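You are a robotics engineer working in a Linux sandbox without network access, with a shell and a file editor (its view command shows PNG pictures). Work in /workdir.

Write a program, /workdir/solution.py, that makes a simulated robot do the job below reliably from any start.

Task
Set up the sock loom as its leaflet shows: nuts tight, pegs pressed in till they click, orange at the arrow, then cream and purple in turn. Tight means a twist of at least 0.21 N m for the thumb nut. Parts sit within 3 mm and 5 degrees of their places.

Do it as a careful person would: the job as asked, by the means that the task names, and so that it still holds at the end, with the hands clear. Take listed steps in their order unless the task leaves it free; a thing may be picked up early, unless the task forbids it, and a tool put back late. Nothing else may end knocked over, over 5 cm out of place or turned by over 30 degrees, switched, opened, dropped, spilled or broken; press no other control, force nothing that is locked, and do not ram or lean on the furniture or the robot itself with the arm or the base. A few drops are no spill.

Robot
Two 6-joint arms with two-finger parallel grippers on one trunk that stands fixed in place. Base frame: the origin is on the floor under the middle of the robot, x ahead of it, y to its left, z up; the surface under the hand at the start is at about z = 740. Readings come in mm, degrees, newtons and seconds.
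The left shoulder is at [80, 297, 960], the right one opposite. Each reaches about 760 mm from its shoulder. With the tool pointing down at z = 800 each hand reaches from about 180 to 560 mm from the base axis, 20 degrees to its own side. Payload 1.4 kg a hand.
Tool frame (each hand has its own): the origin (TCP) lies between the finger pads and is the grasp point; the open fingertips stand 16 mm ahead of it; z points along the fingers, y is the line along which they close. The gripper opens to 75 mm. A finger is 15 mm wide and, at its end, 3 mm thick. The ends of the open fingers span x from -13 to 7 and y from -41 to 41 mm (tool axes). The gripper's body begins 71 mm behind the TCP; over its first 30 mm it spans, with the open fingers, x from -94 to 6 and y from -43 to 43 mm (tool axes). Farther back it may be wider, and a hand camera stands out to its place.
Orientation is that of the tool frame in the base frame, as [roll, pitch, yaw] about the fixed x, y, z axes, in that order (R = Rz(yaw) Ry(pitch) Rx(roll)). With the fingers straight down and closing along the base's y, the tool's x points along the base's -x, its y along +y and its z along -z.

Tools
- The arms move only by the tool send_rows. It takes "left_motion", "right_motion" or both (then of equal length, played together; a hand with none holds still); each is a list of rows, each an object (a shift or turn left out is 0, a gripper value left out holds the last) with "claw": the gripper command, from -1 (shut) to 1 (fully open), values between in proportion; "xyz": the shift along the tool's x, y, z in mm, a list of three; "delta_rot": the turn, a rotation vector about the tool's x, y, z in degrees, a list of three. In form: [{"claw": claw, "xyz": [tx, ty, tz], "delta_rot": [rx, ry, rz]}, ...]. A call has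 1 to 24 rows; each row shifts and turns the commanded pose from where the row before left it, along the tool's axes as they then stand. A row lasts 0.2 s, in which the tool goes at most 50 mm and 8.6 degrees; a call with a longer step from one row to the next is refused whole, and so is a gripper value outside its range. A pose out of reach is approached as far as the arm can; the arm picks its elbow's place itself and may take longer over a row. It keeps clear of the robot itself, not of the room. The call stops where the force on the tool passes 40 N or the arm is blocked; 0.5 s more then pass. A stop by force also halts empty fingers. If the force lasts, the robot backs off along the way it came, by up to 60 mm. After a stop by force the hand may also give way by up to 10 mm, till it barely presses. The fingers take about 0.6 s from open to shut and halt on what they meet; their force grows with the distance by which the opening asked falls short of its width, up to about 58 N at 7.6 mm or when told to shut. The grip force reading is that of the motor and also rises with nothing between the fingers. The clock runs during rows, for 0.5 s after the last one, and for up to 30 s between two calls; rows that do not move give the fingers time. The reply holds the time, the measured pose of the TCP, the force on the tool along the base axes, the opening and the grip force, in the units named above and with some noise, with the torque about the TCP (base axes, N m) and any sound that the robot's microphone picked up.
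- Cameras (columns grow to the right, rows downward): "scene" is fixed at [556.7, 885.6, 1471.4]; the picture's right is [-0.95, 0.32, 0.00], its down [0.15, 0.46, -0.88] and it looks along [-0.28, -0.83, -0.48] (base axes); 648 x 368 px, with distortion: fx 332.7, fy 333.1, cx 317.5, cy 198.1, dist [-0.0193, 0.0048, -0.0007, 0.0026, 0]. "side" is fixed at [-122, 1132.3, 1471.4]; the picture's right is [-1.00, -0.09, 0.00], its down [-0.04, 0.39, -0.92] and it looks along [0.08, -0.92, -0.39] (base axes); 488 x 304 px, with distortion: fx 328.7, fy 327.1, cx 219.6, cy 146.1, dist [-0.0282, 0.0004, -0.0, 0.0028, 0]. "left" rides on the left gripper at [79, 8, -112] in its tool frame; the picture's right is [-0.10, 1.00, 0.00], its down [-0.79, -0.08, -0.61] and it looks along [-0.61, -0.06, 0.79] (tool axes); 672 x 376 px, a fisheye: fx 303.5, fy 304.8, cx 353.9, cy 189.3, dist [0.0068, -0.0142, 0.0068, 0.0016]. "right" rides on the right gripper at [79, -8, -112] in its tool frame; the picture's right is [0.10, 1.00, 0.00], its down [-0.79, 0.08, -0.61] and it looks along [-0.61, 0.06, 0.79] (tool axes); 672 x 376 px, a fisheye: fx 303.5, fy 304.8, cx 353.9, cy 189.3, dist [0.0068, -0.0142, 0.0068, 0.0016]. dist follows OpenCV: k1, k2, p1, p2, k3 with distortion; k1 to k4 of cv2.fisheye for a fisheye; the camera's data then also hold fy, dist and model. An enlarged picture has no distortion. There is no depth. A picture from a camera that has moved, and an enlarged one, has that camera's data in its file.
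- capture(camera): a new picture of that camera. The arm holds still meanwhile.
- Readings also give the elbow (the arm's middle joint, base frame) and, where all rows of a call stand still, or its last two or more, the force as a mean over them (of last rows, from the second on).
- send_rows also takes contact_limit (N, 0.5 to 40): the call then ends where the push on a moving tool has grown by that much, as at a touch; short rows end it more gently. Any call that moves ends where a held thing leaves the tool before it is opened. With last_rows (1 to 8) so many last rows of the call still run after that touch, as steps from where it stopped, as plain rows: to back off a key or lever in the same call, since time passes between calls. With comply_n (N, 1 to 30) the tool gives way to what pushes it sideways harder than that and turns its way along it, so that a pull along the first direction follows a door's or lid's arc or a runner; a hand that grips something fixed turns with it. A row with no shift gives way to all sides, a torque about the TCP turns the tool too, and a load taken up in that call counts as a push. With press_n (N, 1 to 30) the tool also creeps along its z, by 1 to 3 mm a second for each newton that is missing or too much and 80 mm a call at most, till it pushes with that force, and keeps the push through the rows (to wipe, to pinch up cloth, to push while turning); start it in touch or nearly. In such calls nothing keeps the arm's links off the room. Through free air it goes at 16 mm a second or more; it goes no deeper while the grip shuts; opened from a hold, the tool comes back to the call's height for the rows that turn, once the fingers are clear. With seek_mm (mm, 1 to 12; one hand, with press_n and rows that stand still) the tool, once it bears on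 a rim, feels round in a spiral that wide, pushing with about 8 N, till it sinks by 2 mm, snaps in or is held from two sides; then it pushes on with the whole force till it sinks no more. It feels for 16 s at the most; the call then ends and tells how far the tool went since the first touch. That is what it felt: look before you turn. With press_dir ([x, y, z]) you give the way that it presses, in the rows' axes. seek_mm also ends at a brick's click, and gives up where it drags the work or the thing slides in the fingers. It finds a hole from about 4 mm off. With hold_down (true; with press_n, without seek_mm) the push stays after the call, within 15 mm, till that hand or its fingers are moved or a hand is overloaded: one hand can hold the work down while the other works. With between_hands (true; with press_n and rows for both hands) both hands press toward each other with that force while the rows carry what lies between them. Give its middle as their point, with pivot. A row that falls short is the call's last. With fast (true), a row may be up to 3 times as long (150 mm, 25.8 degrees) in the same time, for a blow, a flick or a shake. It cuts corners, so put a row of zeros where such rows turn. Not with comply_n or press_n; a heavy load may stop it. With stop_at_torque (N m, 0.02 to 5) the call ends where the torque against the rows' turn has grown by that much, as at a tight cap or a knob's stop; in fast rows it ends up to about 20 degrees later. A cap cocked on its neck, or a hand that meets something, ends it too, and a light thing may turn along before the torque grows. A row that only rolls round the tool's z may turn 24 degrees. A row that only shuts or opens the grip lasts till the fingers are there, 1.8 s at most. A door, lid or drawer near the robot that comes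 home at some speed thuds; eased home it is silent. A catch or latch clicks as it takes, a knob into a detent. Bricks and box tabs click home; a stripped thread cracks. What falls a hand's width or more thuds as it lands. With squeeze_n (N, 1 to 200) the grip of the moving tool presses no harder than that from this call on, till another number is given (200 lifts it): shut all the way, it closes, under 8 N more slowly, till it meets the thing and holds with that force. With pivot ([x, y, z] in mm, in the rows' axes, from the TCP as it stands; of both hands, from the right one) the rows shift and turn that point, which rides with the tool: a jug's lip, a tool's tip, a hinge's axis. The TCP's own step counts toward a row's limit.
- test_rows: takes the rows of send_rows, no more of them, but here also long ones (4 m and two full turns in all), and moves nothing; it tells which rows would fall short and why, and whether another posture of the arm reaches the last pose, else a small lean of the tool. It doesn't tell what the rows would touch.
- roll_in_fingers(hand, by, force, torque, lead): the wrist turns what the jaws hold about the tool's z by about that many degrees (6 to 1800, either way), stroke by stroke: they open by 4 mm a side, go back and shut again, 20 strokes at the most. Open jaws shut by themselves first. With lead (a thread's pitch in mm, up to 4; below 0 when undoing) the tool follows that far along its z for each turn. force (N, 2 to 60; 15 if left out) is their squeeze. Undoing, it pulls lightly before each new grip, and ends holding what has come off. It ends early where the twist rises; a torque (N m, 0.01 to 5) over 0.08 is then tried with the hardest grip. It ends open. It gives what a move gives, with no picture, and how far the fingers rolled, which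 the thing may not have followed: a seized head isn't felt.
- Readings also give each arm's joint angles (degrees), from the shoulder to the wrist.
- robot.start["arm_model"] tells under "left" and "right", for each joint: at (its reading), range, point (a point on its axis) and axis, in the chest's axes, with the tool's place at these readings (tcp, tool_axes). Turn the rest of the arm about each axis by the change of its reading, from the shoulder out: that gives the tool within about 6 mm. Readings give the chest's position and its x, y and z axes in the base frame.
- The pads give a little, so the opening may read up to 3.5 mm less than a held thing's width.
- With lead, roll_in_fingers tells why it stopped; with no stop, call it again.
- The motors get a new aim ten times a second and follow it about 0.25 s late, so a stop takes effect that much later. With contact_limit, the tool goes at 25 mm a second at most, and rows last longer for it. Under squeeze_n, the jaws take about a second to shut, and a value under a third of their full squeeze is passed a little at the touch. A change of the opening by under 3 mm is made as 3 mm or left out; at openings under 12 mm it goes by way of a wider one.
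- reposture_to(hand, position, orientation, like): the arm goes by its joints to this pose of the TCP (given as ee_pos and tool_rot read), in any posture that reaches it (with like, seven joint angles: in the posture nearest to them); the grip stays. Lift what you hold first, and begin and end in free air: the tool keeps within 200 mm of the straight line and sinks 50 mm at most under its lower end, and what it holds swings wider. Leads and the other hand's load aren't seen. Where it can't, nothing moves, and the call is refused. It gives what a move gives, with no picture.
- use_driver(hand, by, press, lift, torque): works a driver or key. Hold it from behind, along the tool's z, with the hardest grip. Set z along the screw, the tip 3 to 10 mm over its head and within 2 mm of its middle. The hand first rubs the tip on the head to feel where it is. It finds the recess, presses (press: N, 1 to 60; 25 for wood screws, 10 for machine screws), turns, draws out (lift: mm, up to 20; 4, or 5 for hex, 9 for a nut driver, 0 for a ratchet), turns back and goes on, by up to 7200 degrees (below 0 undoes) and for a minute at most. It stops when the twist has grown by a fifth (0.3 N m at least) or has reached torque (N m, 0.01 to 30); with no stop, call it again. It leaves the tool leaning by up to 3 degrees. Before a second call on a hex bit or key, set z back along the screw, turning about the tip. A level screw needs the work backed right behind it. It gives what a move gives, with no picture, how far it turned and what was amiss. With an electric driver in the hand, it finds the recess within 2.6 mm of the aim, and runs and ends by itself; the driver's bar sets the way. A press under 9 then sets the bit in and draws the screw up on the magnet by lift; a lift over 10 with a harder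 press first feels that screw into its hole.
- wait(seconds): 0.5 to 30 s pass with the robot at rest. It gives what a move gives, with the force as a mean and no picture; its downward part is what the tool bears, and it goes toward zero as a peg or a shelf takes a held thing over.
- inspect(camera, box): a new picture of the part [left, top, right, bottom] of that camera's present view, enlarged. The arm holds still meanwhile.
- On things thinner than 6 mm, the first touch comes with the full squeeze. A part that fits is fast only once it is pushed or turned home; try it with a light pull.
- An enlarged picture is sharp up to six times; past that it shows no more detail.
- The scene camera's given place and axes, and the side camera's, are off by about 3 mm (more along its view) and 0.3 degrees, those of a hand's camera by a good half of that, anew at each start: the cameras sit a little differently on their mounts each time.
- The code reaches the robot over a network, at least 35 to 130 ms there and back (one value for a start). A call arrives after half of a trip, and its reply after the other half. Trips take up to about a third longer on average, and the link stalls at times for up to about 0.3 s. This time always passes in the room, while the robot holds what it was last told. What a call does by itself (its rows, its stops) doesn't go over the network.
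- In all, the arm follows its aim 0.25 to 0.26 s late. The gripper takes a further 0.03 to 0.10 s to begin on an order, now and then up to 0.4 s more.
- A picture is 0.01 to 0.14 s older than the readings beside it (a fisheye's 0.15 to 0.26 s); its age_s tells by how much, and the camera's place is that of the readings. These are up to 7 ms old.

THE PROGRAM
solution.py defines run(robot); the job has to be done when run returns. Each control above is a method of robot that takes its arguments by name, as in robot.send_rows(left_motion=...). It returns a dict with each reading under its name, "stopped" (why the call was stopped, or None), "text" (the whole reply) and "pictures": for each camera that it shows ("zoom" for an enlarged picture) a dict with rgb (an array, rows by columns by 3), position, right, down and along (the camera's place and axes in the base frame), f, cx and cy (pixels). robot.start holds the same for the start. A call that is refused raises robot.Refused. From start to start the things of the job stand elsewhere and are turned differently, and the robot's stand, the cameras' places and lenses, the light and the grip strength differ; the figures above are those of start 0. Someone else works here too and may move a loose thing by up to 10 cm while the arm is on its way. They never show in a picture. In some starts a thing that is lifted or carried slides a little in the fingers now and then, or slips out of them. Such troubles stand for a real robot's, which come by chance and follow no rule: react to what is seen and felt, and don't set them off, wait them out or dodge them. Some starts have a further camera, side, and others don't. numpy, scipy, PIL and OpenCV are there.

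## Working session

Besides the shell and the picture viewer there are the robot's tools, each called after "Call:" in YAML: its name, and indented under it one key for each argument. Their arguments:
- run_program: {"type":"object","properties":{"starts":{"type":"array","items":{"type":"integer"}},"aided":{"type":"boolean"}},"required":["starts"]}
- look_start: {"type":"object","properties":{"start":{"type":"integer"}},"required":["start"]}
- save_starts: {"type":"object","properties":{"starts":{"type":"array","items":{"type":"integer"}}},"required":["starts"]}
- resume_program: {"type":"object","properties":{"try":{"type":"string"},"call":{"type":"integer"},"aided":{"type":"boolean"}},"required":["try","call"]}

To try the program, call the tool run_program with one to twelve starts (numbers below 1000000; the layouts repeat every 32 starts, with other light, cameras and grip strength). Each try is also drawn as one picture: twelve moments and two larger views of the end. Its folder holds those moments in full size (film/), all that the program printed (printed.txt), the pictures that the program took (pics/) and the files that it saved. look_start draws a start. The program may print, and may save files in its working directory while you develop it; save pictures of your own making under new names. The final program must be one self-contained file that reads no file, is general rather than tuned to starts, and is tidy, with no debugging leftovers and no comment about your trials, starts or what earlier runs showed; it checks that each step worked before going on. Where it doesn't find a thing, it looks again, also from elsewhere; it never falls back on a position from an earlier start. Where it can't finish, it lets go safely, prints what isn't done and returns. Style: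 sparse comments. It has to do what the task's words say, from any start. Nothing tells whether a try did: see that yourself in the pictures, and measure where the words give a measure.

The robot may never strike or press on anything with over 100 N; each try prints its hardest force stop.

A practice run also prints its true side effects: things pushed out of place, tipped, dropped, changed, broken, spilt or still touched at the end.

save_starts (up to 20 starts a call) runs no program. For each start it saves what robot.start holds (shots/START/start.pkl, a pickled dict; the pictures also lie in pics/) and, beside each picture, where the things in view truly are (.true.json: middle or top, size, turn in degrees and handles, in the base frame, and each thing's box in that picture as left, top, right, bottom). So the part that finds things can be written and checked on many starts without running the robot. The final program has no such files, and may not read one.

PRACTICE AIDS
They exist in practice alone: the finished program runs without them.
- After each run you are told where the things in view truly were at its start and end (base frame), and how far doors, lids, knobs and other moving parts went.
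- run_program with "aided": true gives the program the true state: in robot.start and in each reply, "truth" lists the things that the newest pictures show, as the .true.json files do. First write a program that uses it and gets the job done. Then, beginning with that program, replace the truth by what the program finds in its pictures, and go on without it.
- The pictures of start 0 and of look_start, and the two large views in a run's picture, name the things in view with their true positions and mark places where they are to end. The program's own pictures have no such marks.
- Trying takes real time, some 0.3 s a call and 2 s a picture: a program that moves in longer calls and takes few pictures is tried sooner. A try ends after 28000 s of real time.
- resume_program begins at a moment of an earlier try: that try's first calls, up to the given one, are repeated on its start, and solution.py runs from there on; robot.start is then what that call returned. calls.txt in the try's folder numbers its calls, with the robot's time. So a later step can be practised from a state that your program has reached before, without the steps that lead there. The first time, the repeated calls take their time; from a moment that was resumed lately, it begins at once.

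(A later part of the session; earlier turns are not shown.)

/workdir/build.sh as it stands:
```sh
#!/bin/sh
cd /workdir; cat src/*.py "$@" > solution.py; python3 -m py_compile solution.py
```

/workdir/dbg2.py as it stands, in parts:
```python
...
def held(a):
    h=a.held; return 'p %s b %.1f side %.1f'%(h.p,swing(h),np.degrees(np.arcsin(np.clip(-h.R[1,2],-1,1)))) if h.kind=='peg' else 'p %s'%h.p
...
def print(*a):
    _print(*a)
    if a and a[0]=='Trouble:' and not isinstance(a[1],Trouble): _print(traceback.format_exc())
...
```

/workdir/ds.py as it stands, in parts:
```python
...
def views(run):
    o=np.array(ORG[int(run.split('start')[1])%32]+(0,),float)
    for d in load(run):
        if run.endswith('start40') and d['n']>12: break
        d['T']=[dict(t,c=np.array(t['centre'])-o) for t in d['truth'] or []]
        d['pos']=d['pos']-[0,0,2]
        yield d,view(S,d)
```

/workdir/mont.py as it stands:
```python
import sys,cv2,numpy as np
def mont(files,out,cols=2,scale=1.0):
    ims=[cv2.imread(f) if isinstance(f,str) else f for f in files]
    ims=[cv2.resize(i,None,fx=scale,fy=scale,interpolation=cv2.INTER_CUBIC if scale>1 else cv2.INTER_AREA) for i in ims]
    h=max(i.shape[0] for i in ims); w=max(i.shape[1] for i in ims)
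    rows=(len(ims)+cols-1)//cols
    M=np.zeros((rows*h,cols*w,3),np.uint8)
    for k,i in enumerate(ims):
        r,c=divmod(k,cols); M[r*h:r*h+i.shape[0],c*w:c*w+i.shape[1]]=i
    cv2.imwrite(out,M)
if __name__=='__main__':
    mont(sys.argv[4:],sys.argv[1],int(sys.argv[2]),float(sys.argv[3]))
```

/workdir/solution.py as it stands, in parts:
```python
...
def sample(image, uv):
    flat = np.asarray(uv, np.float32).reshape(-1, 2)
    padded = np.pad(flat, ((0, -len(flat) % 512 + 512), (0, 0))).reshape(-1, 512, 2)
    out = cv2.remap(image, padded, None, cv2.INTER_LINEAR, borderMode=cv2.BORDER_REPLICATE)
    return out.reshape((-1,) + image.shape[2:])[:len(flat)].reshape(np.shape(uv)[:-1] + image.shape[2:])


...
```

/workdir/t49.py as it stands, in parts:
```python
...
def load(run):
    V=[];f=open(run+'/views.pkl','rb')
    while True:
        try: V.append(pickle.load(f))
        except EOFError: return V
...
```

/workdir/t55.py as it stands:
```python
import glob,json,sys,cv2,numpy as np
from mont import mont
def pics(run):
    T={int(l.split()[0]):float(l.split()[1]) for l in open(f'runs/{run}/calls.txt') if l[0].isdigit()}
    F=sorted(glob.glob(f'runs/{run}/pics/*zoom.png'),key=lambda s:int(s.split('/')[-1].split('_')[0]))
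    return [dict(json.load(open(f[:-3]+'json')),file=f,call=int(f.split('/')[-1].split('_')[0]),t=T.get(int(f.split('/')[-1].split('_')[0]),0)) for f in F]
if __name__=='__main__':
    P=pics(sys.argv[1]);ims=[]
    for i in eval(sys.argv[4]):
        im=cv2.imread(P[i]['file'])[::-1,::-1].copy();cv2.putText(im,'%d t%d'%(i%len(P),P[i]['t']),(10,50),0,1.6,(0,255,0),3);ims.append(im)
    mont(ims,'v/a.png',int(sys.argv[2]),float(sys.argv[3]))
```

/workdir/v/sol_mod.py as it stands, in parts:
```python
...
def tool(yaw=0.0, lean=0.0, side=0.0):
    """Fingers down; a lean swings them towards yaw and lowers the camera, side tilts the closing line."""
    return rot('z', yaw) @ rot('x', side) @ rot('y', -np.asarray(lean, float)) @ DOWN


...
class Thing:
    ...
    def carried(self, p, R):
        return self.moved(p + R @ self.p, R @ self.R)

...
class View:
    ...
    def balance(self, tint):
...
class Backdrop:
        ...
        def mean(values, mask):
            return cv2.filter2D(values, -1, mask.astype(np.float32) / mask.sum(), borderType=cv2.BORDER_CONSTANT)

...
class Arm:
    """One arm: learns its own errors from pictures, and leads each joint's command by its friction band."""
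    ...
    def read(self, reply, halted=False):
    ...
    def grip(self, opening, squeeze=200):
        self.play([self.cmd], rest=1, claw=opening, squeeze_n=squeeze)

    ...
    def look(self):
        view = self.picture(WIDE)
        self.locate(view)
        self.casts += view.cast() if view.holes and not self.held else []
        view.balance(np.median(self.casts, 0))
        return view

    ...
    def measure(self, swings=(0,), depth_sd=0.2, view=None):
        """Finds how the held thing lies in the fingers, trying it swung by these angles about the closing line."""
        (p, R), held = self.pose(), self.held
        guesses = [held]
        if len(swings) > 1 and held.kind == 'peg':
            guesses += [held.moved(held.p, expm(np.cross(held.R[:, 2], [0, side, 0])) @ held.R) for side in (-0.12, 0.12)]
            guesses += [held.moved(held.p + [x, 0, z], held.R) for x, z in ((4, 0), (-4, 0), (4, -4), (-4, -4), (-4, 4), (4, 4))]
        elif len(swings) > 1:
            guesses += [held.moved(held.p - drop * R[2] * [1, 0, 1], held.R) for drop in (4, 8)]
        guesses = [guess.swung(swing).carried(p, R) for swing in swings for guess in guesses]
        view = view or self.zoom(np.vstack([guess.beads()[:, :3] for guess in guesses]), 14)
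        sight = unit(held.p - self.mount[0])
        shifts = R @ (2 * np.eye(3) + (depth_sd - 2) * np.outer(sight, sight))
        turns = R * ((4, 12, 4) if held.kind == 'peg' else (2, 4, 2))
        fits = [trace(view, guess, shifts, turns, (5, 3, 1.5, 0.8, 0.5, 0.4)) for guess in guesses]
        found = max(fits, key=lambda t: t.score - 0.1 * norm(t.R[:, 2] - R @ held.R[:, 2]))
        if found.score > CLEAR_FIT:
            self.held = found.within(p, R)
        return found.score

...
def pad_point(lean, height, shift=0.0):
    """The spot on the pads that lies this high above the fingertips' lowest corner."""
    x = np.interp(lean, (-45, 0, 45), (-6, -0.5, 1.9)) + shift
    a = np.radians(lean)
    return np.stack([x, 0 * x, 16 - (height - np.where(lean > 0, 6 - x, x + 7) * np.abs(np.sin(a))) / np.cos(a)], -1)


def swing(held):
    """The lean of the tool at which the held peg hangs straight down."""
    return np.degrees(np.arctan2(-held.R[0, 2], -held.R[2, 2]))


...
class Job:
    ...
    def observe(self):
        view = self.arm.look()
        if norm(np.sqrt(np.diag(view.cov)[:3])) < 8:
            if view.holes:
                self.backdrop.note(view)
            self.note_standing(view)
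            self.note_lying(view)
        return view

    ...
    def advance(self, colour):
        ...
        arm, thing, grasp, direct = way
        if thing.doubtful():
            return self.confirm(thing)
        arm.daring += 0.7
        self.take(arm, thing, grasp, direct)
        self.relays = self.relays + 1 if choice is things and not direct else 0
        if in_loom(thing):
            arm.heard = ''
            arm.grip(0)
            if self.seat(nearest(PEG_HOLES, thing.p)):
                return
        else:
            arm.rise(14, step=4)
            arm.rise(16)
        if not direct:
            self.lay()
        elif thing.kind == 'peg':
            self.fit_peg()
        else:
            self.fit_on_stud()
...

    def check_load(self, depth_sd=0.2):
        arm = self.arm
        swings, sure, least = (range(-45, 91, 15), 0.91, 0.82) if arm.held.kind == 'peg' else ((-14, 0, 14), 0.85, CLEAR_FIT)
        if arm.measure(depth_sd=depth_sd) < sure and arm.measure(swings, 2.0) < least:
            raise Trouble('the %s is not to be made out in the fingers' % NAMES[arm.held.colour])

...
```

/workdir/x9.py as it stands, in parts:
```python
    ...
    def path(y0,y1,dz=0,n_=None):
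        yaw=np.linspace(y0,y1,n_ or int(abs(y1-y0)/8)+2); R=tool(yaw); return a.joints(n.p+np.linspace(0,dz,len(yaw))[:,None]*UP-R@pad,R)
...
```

View /workdir/v/a.png

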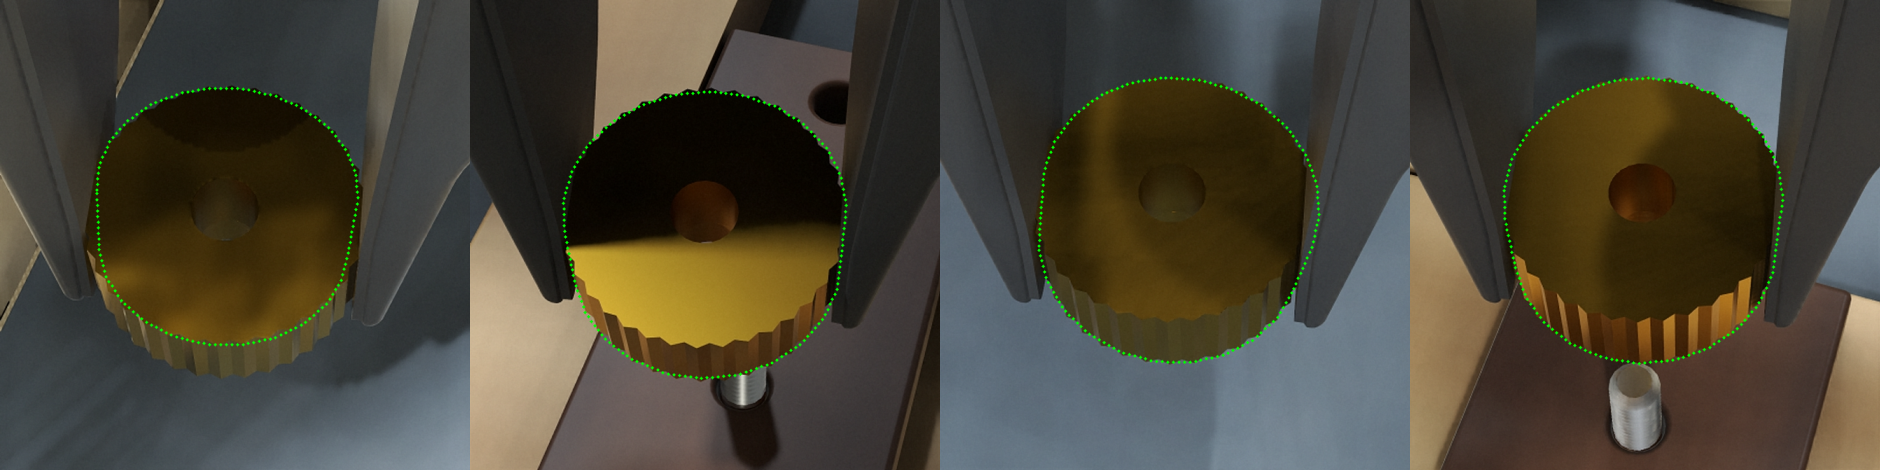

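```bash
cd /workdir && cat > t65.py <<'E'
import sys,pickle,cv2,numpy as np,glob,types
sys.path.insert(0,'v');import sol_mod as S
from t55 import pics
run=sys.argv[1];P=pics(run)[:85];f=open(f'runs/{run}/views.pkl','rb');V={}
while True:
    try: d=pickle.load(f);V[d['n']]=d
    except EOFError: break
out=[]
for n,p in enumerate(P):
    if p['f']<1500: continue
    d=V[max(k for k in V if k<n)];p=dict(p);im=cv2.imread(p['file']);p['rgb']=im[...,::-1]
    if any(q['f']>1500 for q in P[:n]) and n-1 in V and not 22<d['opening']<31: break
    v=S.View(p,d['mount'],26.5);v.balance(d['tint'])
    if v.like['orange'][250:450,250:450].mean()>.3 and v.like['brass'][250:450,250:450].mean()<.15 or v.like['purple'][250:450,250:450].mean()>.2: break
    out.append((run,n,n-1 in V,p,d))
pickle.dump(out,open(f'v/nut_{run}.pkl','wb'))
E
cat > t66.py <<'E'
import sys,pickle,cv2,numpy as np,glob,types
sys.path.insert(0,'v');import sol_mod as S
start=pickle.load(open(sorted(glob.glob('shots/*/start.pkl'))[0],'rb'))
job=S.Job(types.SimpleNamespace(start=start))
for F in sorted(glob.glob('v/nut_*.pkl')):
  for run,n,over,p,d in pickle.load(open(F,'rb')):
    arm=next(a for a in job.arms if a.hand==d['hand']);job.arm=arm;arm.mount=d['mount'];tp,tR=d['tool'];arm.pose=lambda q=None:(tp,tR)
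    v=S.View(p,d['mount'],26.5);v.pos,v.axes=d['pos'],d['axes'];v.balance(d['tint']);arm.zoom=lambda *a:v
    lean=S.swing(S.Thing('nut','brass',[0,0,0],tR.T));R=S.tool(0,lean)
    p0=S.pad_point(lean,6.5)+5*R[2];arm.held=S.Thing('nut','brass',p0,R.T)
    sc=[];m=S.Arm.measure
    def meas(*a,**k):
        sc.append(m(arm,*a,**k));return sc[-1]
    arm.measure=meas
    try: job.check_load(2.0);r=''
    except S.Trouble: r='TROUBLE'
    dp=R@(arm.held.p-p0)
    print(run[9:],n,'stud' if over else 'mat',' '.join('%.2f'%s for s in sc),'x%.1f z%.1f sw%.0f'%(dp[0],dp[2],S.swing(arm.held)-lean),r,end='\n' if over else ' | ')
E
export OMP_NUM_THREADS=1 OPENBLAS_NUM_THREADS=1
time (ls runs | grep "^04[58]_" | grep -v 4105 | xargs -P2 -I{} sh -c 'python3 t56.py {} 85 >/dev/null; python3 t65.py {}'); time python3 t66.py
```

```text
28 77 stud 0.94 x-0.6 z-0.8 sw-2 
28 79 stud 0.96 x-0.2 z-1.1 sw1 
29 40 stud 0.51 0.56 x0.0 z0.0 sw0 TROUBLE
30 34 stud 0.89 x1.3 z1.1 sw1 
30 36 stud 0.91 x1.0 z1.6 sw-1 
3073 35 stud 0.91 x-2.1 z-1.3 sw1 
3073 37 stud 0.90 x-2.1 z-1.3 sw1 
3075 34 stud 0.94 x-0.9 z-1.8 sw1 
3075 36 stud 0.94 x-0.9 z-1.8 sw1 
3077 63 stud 0.87 x-0.3 z0.5 sw1 
3077 65 stud 0.96 x-0.7 z0.7 sw0 
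3077 67 stud 0.96 x-0.7 z0.9 sw-0 
3080 30 stud 0.50 0.59 x0.0 z0.0 sw0 TROUBLE
3085 33 stud 0.94 x0.2 z2.9 sw-2 
3085 35 stud 0.92 x0.4 z2.7 sw0 
3092 58 stud 0.95 x-0.2 z-1.3 sw1 
3092 60 stud 0.94 x-0.3 z-1.2 sw1 
3094 34 stud 0.96 x0.4 z0.4 sw-0 
3094 36 stud 0.95 x0.4 z0.4 sw-0 
3096 37 stud 0.96 x-0.1 z0.4 sw-1 
3096 39 stud 0.95 x-0.1 z0.4 sw-1 
31 35 stud 0.95 x0.8 z1.5 sw0 
31 37 stud 0.95 x0.7 z1.7 sw-1 
4096 32 stud 0.86 x1.0 z1.3 sw-1 
4096 34 stud 0.93 x0.9 z1.4 sw-1 
4098 34 stud 0.95 x0.7 z1.4 sw-1 
4098 36 stud 0.94 x0.8 z1.3 sw-0 
4102 42 stud 0.94 x-0.7 z-1.1 sw1 
4102 44 stud 0.92 x-0.8 z-0.9 sw0 
4108 36 stud 0.93 x0.8 z1.2 sw-1 
4108 38 stud 0.93 x0.9 z1.2 sw-1 
4110 34 stud 0.96 x0.9 z2.9 sw1 
4110 36 stud 0.95 x0.7 z3.0 sw0 
4113 36 stud 0.57 0.83 x5.5 z-6.9 sw15 
4113 37 mat 0.62 0.82 x4.8 z-4.5 sw18  | 4113 39 stud 0.87 x-1.3 z2.3 sw-7 
4117 43 stud 0.27 0.60 x0.0 z0.0 sw0 TROUBLE
4122 34 stud 0.96 x-0.4 z0.2 sw-1 
4122 36 stud 0.96 x-0.3 z0.0 sw-0 
4124 46 stud 0.92 x-0.7 z1.0 sw0 
4124 48 stud 0.91 x-0.7 z1.0 sw0 
real	1m40.653s
user	2m41.363s
sys	0m7.457s

real	0m2.095s
user	0m1.949s
sys	0m0.101s
```

```bash
cd /workdir && python3 - <<'E'
def sub(p,old,new):
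    s=open(p).read();assert s.count(old)==1,old;open(p,'w').write(s.replace(old,new))
sub('src/g_job.py',"""        arm.grip(0)
        self.check_load(2.0)
""","""        arm.grip(0)
        if kind == 'bridge':  # a nut's flank mirrors the mat, so it is measured over the stud
            self.check_load(2.0)
""")
sub('src/g_job.py',"""                arm.look()
                self.check_load()
""","""                arm.look()
                self.check_load(2.0 if kind == 'nut' and not attempt else 0.2)
""")
sub('src/g_job.py',"def check_load(self, depth_sd=0.2):","def check_load(self, depth_sd):")
sub('src/e_arm.py',"""        found = max(fits, key=lambda t: t.score - 0.1 * norm(t.R[:, 2] - R @ held.R[:, 2]))
""","""        was, sideways = held.carried(p, R), 0.05 * (held.kind == 'nut')
        found = max(fits, key=lambda t: t.score - 0.1 * norm(t.R[:, 2] - was.R[:, 2]) - sideways * norm((t.p - was.p)[:2]))
""")
E
grep -n "check_load(" src/*.py; cat src/*.py > v/sol_mod.py; python3 t66.py | grep -v "stud 0.9[0-9] x"; python3 - <<'E'
import pickle,cv2,sys
sys.path.insert(0,'v')
from mont import mont
mont([pickle.load(open(f'v/nut_{r}.pkl','rb'))[0][3]['rgb'][::-1,::-1,::-1].copy() for r in ('045_start29','045_start3080','048_start4117')],'v/b.png',3,0.5)
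from t55 import pics
print([(i,p['call'],round(p['f'])) for i,p in enumerate(pics('048_start4105'))][20:62])
E
python3 t55.py 048_start4105 6 0.48 "list(range(25,55))"
```

```text
src/g_job.py:320:    def check_load(self, depth_sd):
src/g_job.py:392:            self.check_load(2.0 if slid else 0.2)
src/g_job.py:477:            self.check_load(2.0)
src/g_job.py:493:                self.check_load(2.0 if kind == 'nut' and not attempt else 0.2)
29 40 stud 0.51 0.51 x0.0 z0.0 sw0 TROUBLE
30 34 stud 0.89 x1.3 z1.1 sw1 
3077 63 stud 0.87 x-0.3 z0.5 sw1 
3080 30 stud 0.50 0.59 x0.0 z0.0 sw0 TROUBLE
4096 32 stud 0.86 x1.0 z1.3 sw-1 
4113 36 stud 0.57 0.63 x0.0 z0.0 sw0 TROUBLE
4113 37 mat 0.62 0.62 x0.0 z0.0 sw0 TROUBLE | 4113 39 stud 0.87 x-1.3 z2.3 sw-7 
4117 43 stud 0.27 0.60 x0.0 z0.0 sw0 TROUBLE
[(20, 59, 421), (21, 61, 421), (22, 64, 421), (23, 66, 421), (24, 69, 421), (25, 75, 421), (26, 86, 826), (27, 90, 421), (28, 91, 828), (29, 116, 421), (30, 121, 421), (31, 137, 421), (32, 139, 421), (33, 142, 421), (34, 144, 421), (35, 148, 421), (36, 164, 421), (37, 167, 421), (38, 169, 421), (39, 171, 421), (40, 176, 421), (41, 193, 421), (42, 195, 421), (43, 197, 421), (44, 202, 421), (45, 220, 421), (46, 222, 421), (47, 225, 421), (48, 231, 421), (49, 233, 421), (50, 235, 421), (51, 238, 421), (52, 242, 421), (53, 260, 421), (54, 263, 421), (55, 265, 421), (56, 271, 421), (57, 273, 421), (58, 275, 421), (59, 278, 421), (60, 285, 421), (61, 287, 421)]
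```

View /workdir/v/b.png

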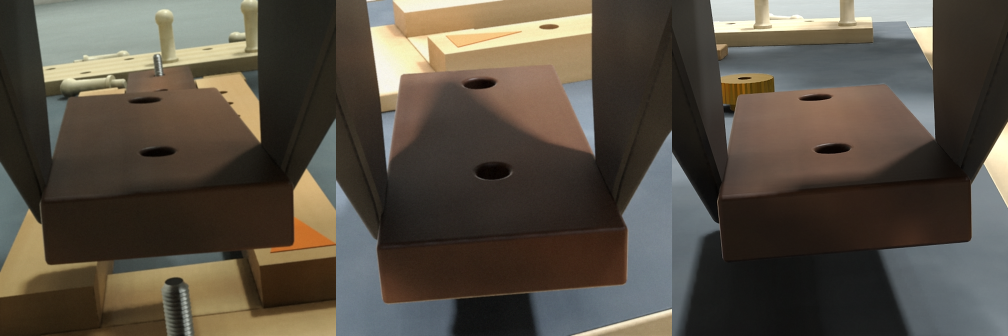

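View /workdir/v/a.png

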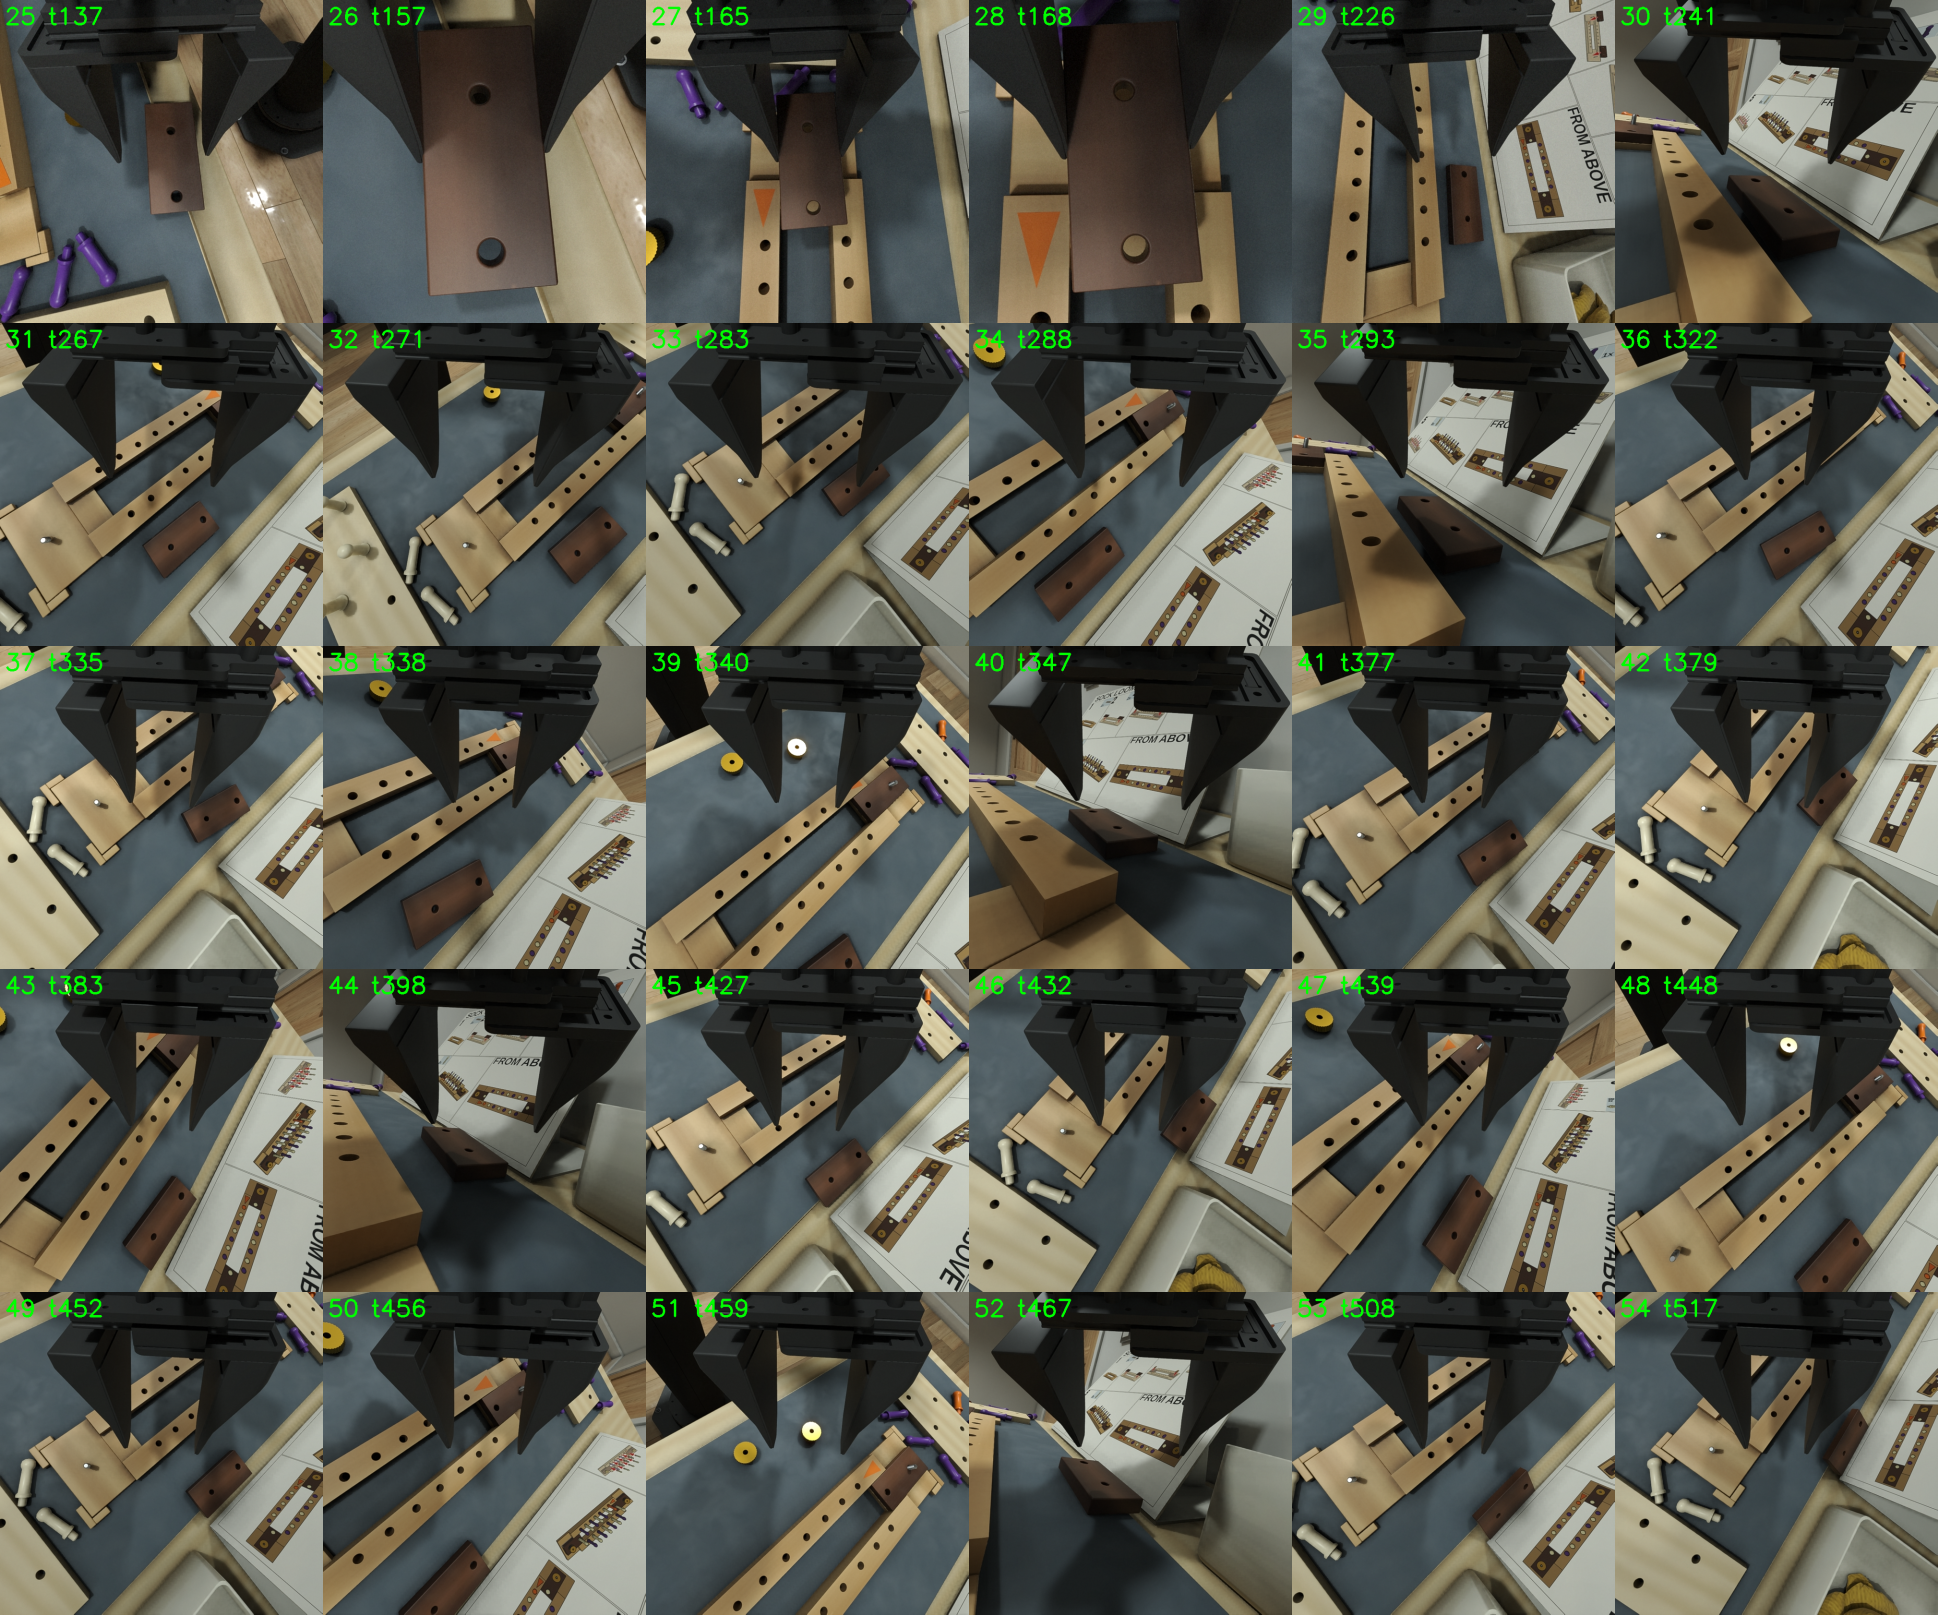

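```bash
cd /workdir && ./build.sh && cp -r src old/src_050 && cp solution.py old/solution_050.py && python3 -c "
import solution, random
print([5137]+[5120+k for k in random.sample([4,7,10,11,15,16,18,19,23,25,27],4)])"; diff old/solution_048.py solution.py
```

```text
[5137, 5135, 5130, 5145, 5138]
1059c1059,1060
<         found = max(fits, key=lambda t: t.score - 0.1 * norm(t.R[:, 2] - R @ held.R[:, 2]))
---
>         was, sideways = held.carried(p, R), 0.05 * (held.kind == 'nut')
>         found = max(fits, key=lambda t: t.score - 0.1 * norm(t.R[:, 2] - was.R[:, 2]) - sideways * norm((t.p - was.p)[:2]))
1695c1696
<     def check_load(self, depth_sd=0.2):
---
>     def check_load(self, depth_sd):
1851c1852,1853
<         self.check_load(2.0)
---
>         if kind == 'bridge':  # a nut's flank mirrors the mat, so it is measured over the stud
>             self.check_load(2.0)
1867c1869
<                 self.check_load()
---
>                 self.check_load(2.0 if kind == 'nut' and not attempt else 0.2)
```

Call:
run_program:
  starts: [5137,5135,5130,5145,5138]

```text
start 5137: the program ran to its end; ended at 2614 s after 1457 calls; force stops 0; side effects: none; picture: runs/050_start5137/film.png
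truly, at the start (base frame, mm): loom bridge middle [305.0, 112.0, 757.0], turned -90.0 degrees; loom bridge middle [331.0, -244.0, 757.0], turned 70.0 degrees; thumb nut middle [334.0, 25.0, 758.0], turned 154.0 degrees; thumb nut middle [318.0, -95.0, 758.0], turned -61.0 degrees; loom peg middle [439.0, 324.0, 758.0], turned 57.0 degrees; loom peg middle [397.0, -360.0, 779.0], turned -90.0 degrees; loom peg middle [279.0, 192.0, 758.0], turned 122.0 degrees; loom peg middle [295.0, -315.0, 779.0], turned -90.0 degrees; loom peg middle [258.0, 281.0, 758.0], turned -11.0 degrees; loom peg middle [259.0, -388.0, 758.0], turned 180.0 degrees; loom peg middle [349.0, 199.0, 758.0], turned -110.0 degrees; loom peg middle [393.0, -282.0, 758.0], turned -86.0 degrees; loom peg middle [431.0, 235.0, 779.0], turned -90.0 degrees; loom peg middle [431.0, -315.0, 779.0], turned -90.0 degrees; loom peg middle [465.0, 280.0, 779.0], turned -90.0 degrees; loom peg middle [454.0, -472.0, 747.0], turned 118.0 degrees
truly, at the end (base frame, mm): loom bridge middle [439.0, 113.0, 765.0], turned 90.0 degrees; loom bridge middle [439.0, -193.0, 765.0], turned -90.0 degrees; thumb nut middle [439.0, 133.0, 778.0], turned 174.0 degrees; thumb nut middle [439.0, -213.0, 778.0], turned -70.0 degrees; loom peg middle [406.0, 50.0, 787.0], turned -21.0 degrees; loom peg middle [406.0, -100.0, 787.0], turned 32.0 degrees; loom peg middle [472.0, -130.0, 787.0], turned -174.0 degrees; loom peg middle [406.0, 20.0, 787.0], turned 58.0 degrees; loom peg middle [406.0, -130.0, 787.0], turned 145.0 degrees; loom peg middle [472.0, -40.0, 787.0], turned -131.0 degrees; loom peg middle [472.0, -70.0, 787.0], turned -105.0 degrees; loom peg middle [440.0, 79.0, 787.0], turned -120.0 degrees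; loom peg middle [472.0, 50.0, 787.0], turned -16.0 degrees; loom peg middle [472.0, -100.0, 787.0], turned 41.0 degrees; loom peg middle [406.0, -10.0, 787.0], turned -27.0 degrees; loom peg middle [472.0, 20.0, 787.0], turned -152.0 degrees
Trouble: the pose is out of reach
Trouble: the fingers did not shut on the orange peg
Trouble: the peg is not to be made out in the fingers
The loom is set up.

start 5135: the program ran to its end; ended at 2510 s after 1430 calls; force stops 0; side effects: none; picture: runs/050_start5135/film.png
truly, at the start (base frame, mm): loom bridge middle [247.0, -107.0, 757.0], turned 179.0 degrees; loom bridge middle [536.0, -138.0, 757.0], turned 75.0 degrees; thumb nut middle [289.0, 36.0, 758.0], turned 89.0 degrees; thumb nut middle [341.0, -70.0, 758.0], turned -56.0 degrees; loom peg middle [421.0, 344.0, 758.0], turned 70.0 degrees; loom peg middle [417.0, -408.0, 758.0], turned -21.0 degrees; loom peg middle [277.0, 199.0, 758.0], turned 32.0 degrees; loom peg middle [282.0, -267.0, 758.0], turned -86.0 degrees; loom peg middle [256.0, 257.0, 758.0], turned 155.0 degrees; loom peg middle [289.0, -400.0, 758.0], turned -105.0 degrees; loom peg middle [393.0, 198.0, 758.0], turned -99.0 degrees; loom peg middle [363.0, -315.0, 779.0], turned -90.0 degrees; loom peg middle [452.0, 201.0, 758.0], turned -87.0 degrees; loom peg middle [431.0, -315.0, 779.0], turned -90.0 degrees; loom peg middle [455.0, 313.0, 758.0], turned -107.0 degrees; loom peg middle [483.0, -398.0, 758.0], turned -61.0 degrees
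truly, at the end (base frame, mm): loom bridge middle [440.0, 114.0, 765.0], turned 90.0 degrees; loom bridge middle [439.0, -193.0, 765.0], turned -90.0 degrees; thumb nut middle [440.0, 133.0, 778.0], turned 113.0 degrees; thumb nut middle [439.0, -213.0, 778.0], turned -67.0 degrees; loom peg middle [407.0, 50.0, 787.0], turned 133.0 degrees; loom peg middle [473.0, -100.0, 787.0], turned -171.0 degrees; loom peg middle [473.0, -130.0, 787.0], turned 159.0 degrees; loom peg middle [407.0, -99.0, 787.0], turned -148.0 degrees; loom peg middle [407.0, -9.0, 787.0], turned -27.0 degrees; loom peg middle [473.0, -40.0, 788.0], turned 6.0 degrees; loom peg middle [473.0, 50.0, 787.0], turned 163.0 degrees; loom peg middle [439.0, -159.0, 787.0], turned 35.0 degrees; loom peg middle [407.0, -69.0, 787.0], turned -60.0 degrees; loom peg middle [407.0, -39.0, 787.0], turned 40.0 degrees; loom peg middle [473.0, -70.0, 787.0], turned -94.0 degrees; loom peg middle [473.0, 20.0, 787.0], turned 175.0 degrees
Trouble: stopped in row 7 (left hand): the held thing left the tool; the commanded pose is now the measured one
The loom is set up.

start 5130: the program ran to its end; ended at 3008 s after 1623 calls; force stops 0; side effects: none; picture: runs/050_start5130/film.png
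truly, at the start (base frame, mm): loom bridge middle [327.0, 61.0, 757.0], turned -1.0 degrees; loom bridge middle [603.0, -248.0, 757.0], turned 113.0 degrees; thumb nut middle [365.0, -50.0, 758.0], turned -90.0 degrees; thumb nut middle [341.0, -116.0, 758.0], turned -7.0 degrees; loom peg middle [462.0, 264.0, 758.0], turned 103.0 degrees; loom peg middle [392.0, -446.0, 758.0], turned -110.0 degrees; loom peg middle [307.0, 158.0, 758.0], turned -29.0 degrees; loom peg middle [364.0, -327.0, 758.0], turned -112.0 degrees; loom peg middle [314.0, 246.0, 758.0], turned 164.0 degrees; loom peg middle [309.0, -405.0, 758.0], turned -25.0 degrees; loom peg middle [413.0, 185.0, 779.0], turned -90.0 degrees; loom peg middle [421.0, -292.0, 758.0], turned 6.0 degrees; loom peg middle [501.0, 156.0, 758.0], turned 92.0 degrees; loom peg middle [448.0, -323.0, 758.0], turned -64.0 degrees; loom peg middle [496.0, 313.0, 758.0], turned 75.0 degrees; loom peg middle [502.0, -480.0, 758.0], turned 98.0 degrees
truly, at the end (base frame, mm): loom bridge middle [489.0, -243.0, 765.0], turned -90.0 degrees; loom bridge middle [489.0, 63.0, 765.0], turned 90.0 degrees; thumb nut middle [489.0, 83.0, 778.0], turned -35.0 degrees; thumb nut middle [489.0, -263.0, 778.0], turned -17.0 degrees; loom peg middle [456.0, 0.0, 787.0], turned -69.0 degrees; loom peg middle [522.0, -30.0, 787.0], turned -137.0 degrees; loom peg middle [456.0, -180.0, 787.0], turned 3.0 degrees; loom peg middle [456.0, -90.0, 787.0], turned 2.0 degrees; loom peg middle [456.0, -120.0, 787.0], turned 40.0 degrees; loom peg middle [522.0, -150.0, 787.0], turned -148.0 degrees; loom peg middle [456.0, -60.0, 787.0], turned -26.0 degrees; loom peg middle [489.0, -209.0, 787.0], turned -152.0 degrees; loom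 peg middle [522.0, -60.0, 787.0], turned -139.0 degrees; loom peg middle [456.0, -30.0, 787.0], turned -130.0 degrees; loom peg middle [522.0, 0.0, 787.0], turned -19.0 degrees; loom peg middle [456.0, -150.0, 787.0], turned 37.0 degrees
Trouble: the pose is out of reach
Trouble: the fingers do not get down
The loom is set up.

start 5145: the program ran to its end; ended at 2415 s after 1351 calls; force stops 0; side effects: none; picture: runs/050_start5145/film.png
truly, at the start (base frame, mm): loom bridge middle [306.0, 98.0, 757.0], turned 51.0 degrees; loom bridge middle [326.0, -230.0, 757.0], turned 173.0 degrees; thumb nut middle [304.0, -43.0, 758.0], turned 0.0 degrees; thumb nut middle [300.0, -96.0, 758.0], turned -165.0 degrees; loom peg middle [321.0, 325.0, 755.0], turned 122.0 degrees; loom peg middle [411.0, -446.0, 758.0], turned -106.0 degrees; loom peg middle [295.0, 185.0, 779.0], turned -90.0 degrees; loom peg middle [295.0, -365.0, 779.0], turned -90.0 degrees; loom peg middle [259.0, 244.0, 758.0], turned -2.0 degrees; loom peg middle [358.0, -443.0, 758.0], turned -95.0 degrees; loom peg middle [383.0, 153.0, 758.0], turned -96.0 degrees; loom peg middle [353.0, -305.0, 758.0], turned -39.0 degrees; loom peg middle [431.0, 185.0, 779.0], turned -90.0 degrees; loom peg middle [405.0, -322.0, 758.0], turned -88.0 degrees; loom peg middle [482.0, 285.0, 758.0], turned -117.0 degrees; loom peg middle [465.0, -410.0, 779.0], turned -90.0 degrees
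truly, at the end (base frame, mm): loom bridge middle [441.0, 63.0, 765.0], turned 90.0 degrees; loom bridge middle [439.0, -243.0, 765.0], turned -90.0 degrees; thumb nut middle [441.0, 84.0, 778.0], turned -95.0 degrees; thumb nut middle [439.0, -262.0, 778.0], turned -25.0 degrees; loom peg middle [407.0, 1.0, 787.0], turned 155.0 degrees; loom peg middle [473.0, -90.0, 787.0], turned -138.0 degrees; loom peg middle [473.0, 0.0, 787.0], turned -4.0 degrees; loom peg middle [407.0, -89.0, 787.0], turned 48.0 degrees; loom peg middle [473.0, -60.0, 787.0], turned 123.0 degrees; loom peg middle [473.0, -30.0, 787.0], turned 127.0 degrees; loom peg middle [407.0, -179.0, 787.0], turned 144.0 degrees; loom peg middle [440.0, 29.0, 787.0], turned -34.0 degrees; loom peg middle [407.0, -59.0, 787.0], turned -29.0 degrees; loom peg middle [473.0, -150.0, 787.0], turned -145.0 degrees; loom peg middle [473.0, -120.0, 787.0], turned 149.0 degrees; loom peg middle [407.0, -149.0, 787.0], turned 54.0 degrees
Trouble: stopped in row 12 (right hand): the held thing left the tool; the commanded pose is now the measured one
Trouble: the pose is out of reach
Trouble: the pose is out of reach
Trouble: the fingers do not get down
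The loom is set up.

start 5138: the program ran to its end; ended at 2871 s after 1562 calls; force stops 0; side effects: none; picture: runs/050_start5138/film.png
truly, at the start (base frame, mm): loom bridge middle [382.0, 22.0, 757.0], turned -100.0 degrees; loom bridge middle [444.0, -276.0, 757.0], turned -82.0 degrees; thumb nut middle [384.0, -95.0, 758.0], turned -80.0 degrees; thumb nut middle [381.0, -234.0, 758.0], turned 128.0 degrees; loom peg middle [462.0, 221.0, 758.0], turned 86.0 degrees; loom peg middle [509.0, -556.0, 754.0], turned -54.0 degrees; loom peg middle [350.0, 106.0, 757.0], turned -77.0 degrees; loom peg middle [421.0, -370.0, 758.0], turned -129.0 degrees; loom peg middle [394.0, 229.0, 758.0], turned -130.0 degrees; loom peg middle [335.0, -492.0, 755.0], turned -164.0 degrees; loom peg middle [440.0, 80.0, 758.0], turned -35.0 degrees; loom peg middle [463.0, -415.0, 779.0], turned -90.0 degrees; loom peg middle [531.0, 135.0, 779.0], turned -90.0 degrees; loom peg middle [531.0, -415.0, 779.0], turned -90.0 degrees; loom peg middle [527.0, 238.0, 758.0], turned -135.0 degrees; loom peg middle [559.0, -498.0, 758.0], turned -91.0 degrees
truly, at the end (base frame, mm): loom bridge middle [539.0, -292.0, 765.0], turned -89.0 degrees; loom bridge middle [539.0, 14.0, 765.0], turned 91.0 degrees; thumb nut middle [539.0, 34.0, 778.0], turned -24.0 degrees; thumb nut middle [539.0, -312.0, 778.0], turned 57.0 degrees; loom peg middle [506.0, -49.0, 787.0], turned -22.0 degrees; loom peg middle [572.0, -79.0, 787.0], turned 177.0 degrees; loom peg middle [506.0, -229.0, 787.0], turned -5.0 degrees; loom peg middle [572.0, -139.0, 787.0], turned -146.0 degrees; loom peg middle [572.0, -229.0, 787.0], turned -158.0 degrees; loom peg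 middle [572.0, -199.0, 787.0], turned 177.0 degrees; loom peg middle [572.0, -49.0, 788.0], turned 162.0 degrees; loom peg middle [539.0, -258.0, 787.0], turned 35.0 degrees; loom peg middle [506.0, -109.0, 787.0], turned -58.0 degrees; loom peg middle [506.0, -199.0, 787.0], turned -62.0 degrees; loom peg middle [506.0, -169.0, 787.0], turned -179.0 degrees; loom peg middle [506.0, -139.0, 787.0], turned 7.0 degrees
Trouble: the fingers do not get down
Trouble: the fingers do not get down
Trouble: the fingers do not get down
Trouble: the fingers do not get down
Trouble: the fingers did not shut on the cream peg
The loom is set up.
```

```bash
cd /workdir; cmp solution.py old/solution_050.py && cmp solution.py runs/050_start5137/solution.py && echo same; python3 - <<'E'
import cv2
from t55 import pics
from mont import mont
for name,runs in (('v/a.png',['050_start%d'%s for s in (5137,5135,5130,5145,5138)]),('v/b.png',['048_start%d'%s for s in (4108,4110,4117,4122)])):
    ims=[]
    for r in runs:
        for p in pics(r)[-2:]:
            im=cv2.imread(p['file'])[:520].copy();cv2.putText(im,r[9:],(10,40),0,1.2,(0,255,0),3);ims.append(im)
    mont(ims,name,4,0.72)
E
grep -n "open(\|pickle\|truth\|imwrite\|\.save\|^import\|^from" solution.py; grep -n "#" solution.py | grep -v "# --" | cut -c1-170
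```

```text
same
5:import contextlib
6:import itertools
7:from collections import namedtuple
9:import cv2
10:import numpy as np
11:from numpy.linalg import norm
12:from scipy.spatial.transform import Rotation
126:# The read pose is off the true one by joint errors (offset, sine, cosine, sag) and small link errors.
162:TRUNK = np.array([(-100, 160, -420, 420, 850)], float)  # the robot's plate, in the base frame
178:# Convex pieces. A peg's origin is its head's middle, with z towards the head; a bridge's is the top of its stud hole,
179:# with x towards its peg hole; a nut's is the middle of its top.
494:FAINT = 0.33  # enough to keep something that was once plainly seen
768:BERTH = 28.0  # kept from everything at speed, where the soft joints stray from their path
923:                under_way = up + (over - up) / 10  # the friction is made up for from here on
1385:END_ON = -36.0  # the swing at which a held peg hides behind its head
1387:NUT_LOW = NUT_TOP + 2.5  # from here on the twist is read more often
1388:TIGHT = 0.38  # N m over the free-running twist, with a margin for the joints' friction
1685:        if grasp.dip > 1:  # tilted fingers scoop the thing towards the lower one
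1688:        arm.grip(grasp.width - 8 if grasp.width > 20 else 0, 18)  # a miss must not shove the thing far
1693:        self.searches[thing.colour] = min(self.searches[thing.colour], 6)  # it may yet be dropped
1852:        if kind == 'bridge':  # a nut's flank mirrors the mat, so it is measured over the stud
```

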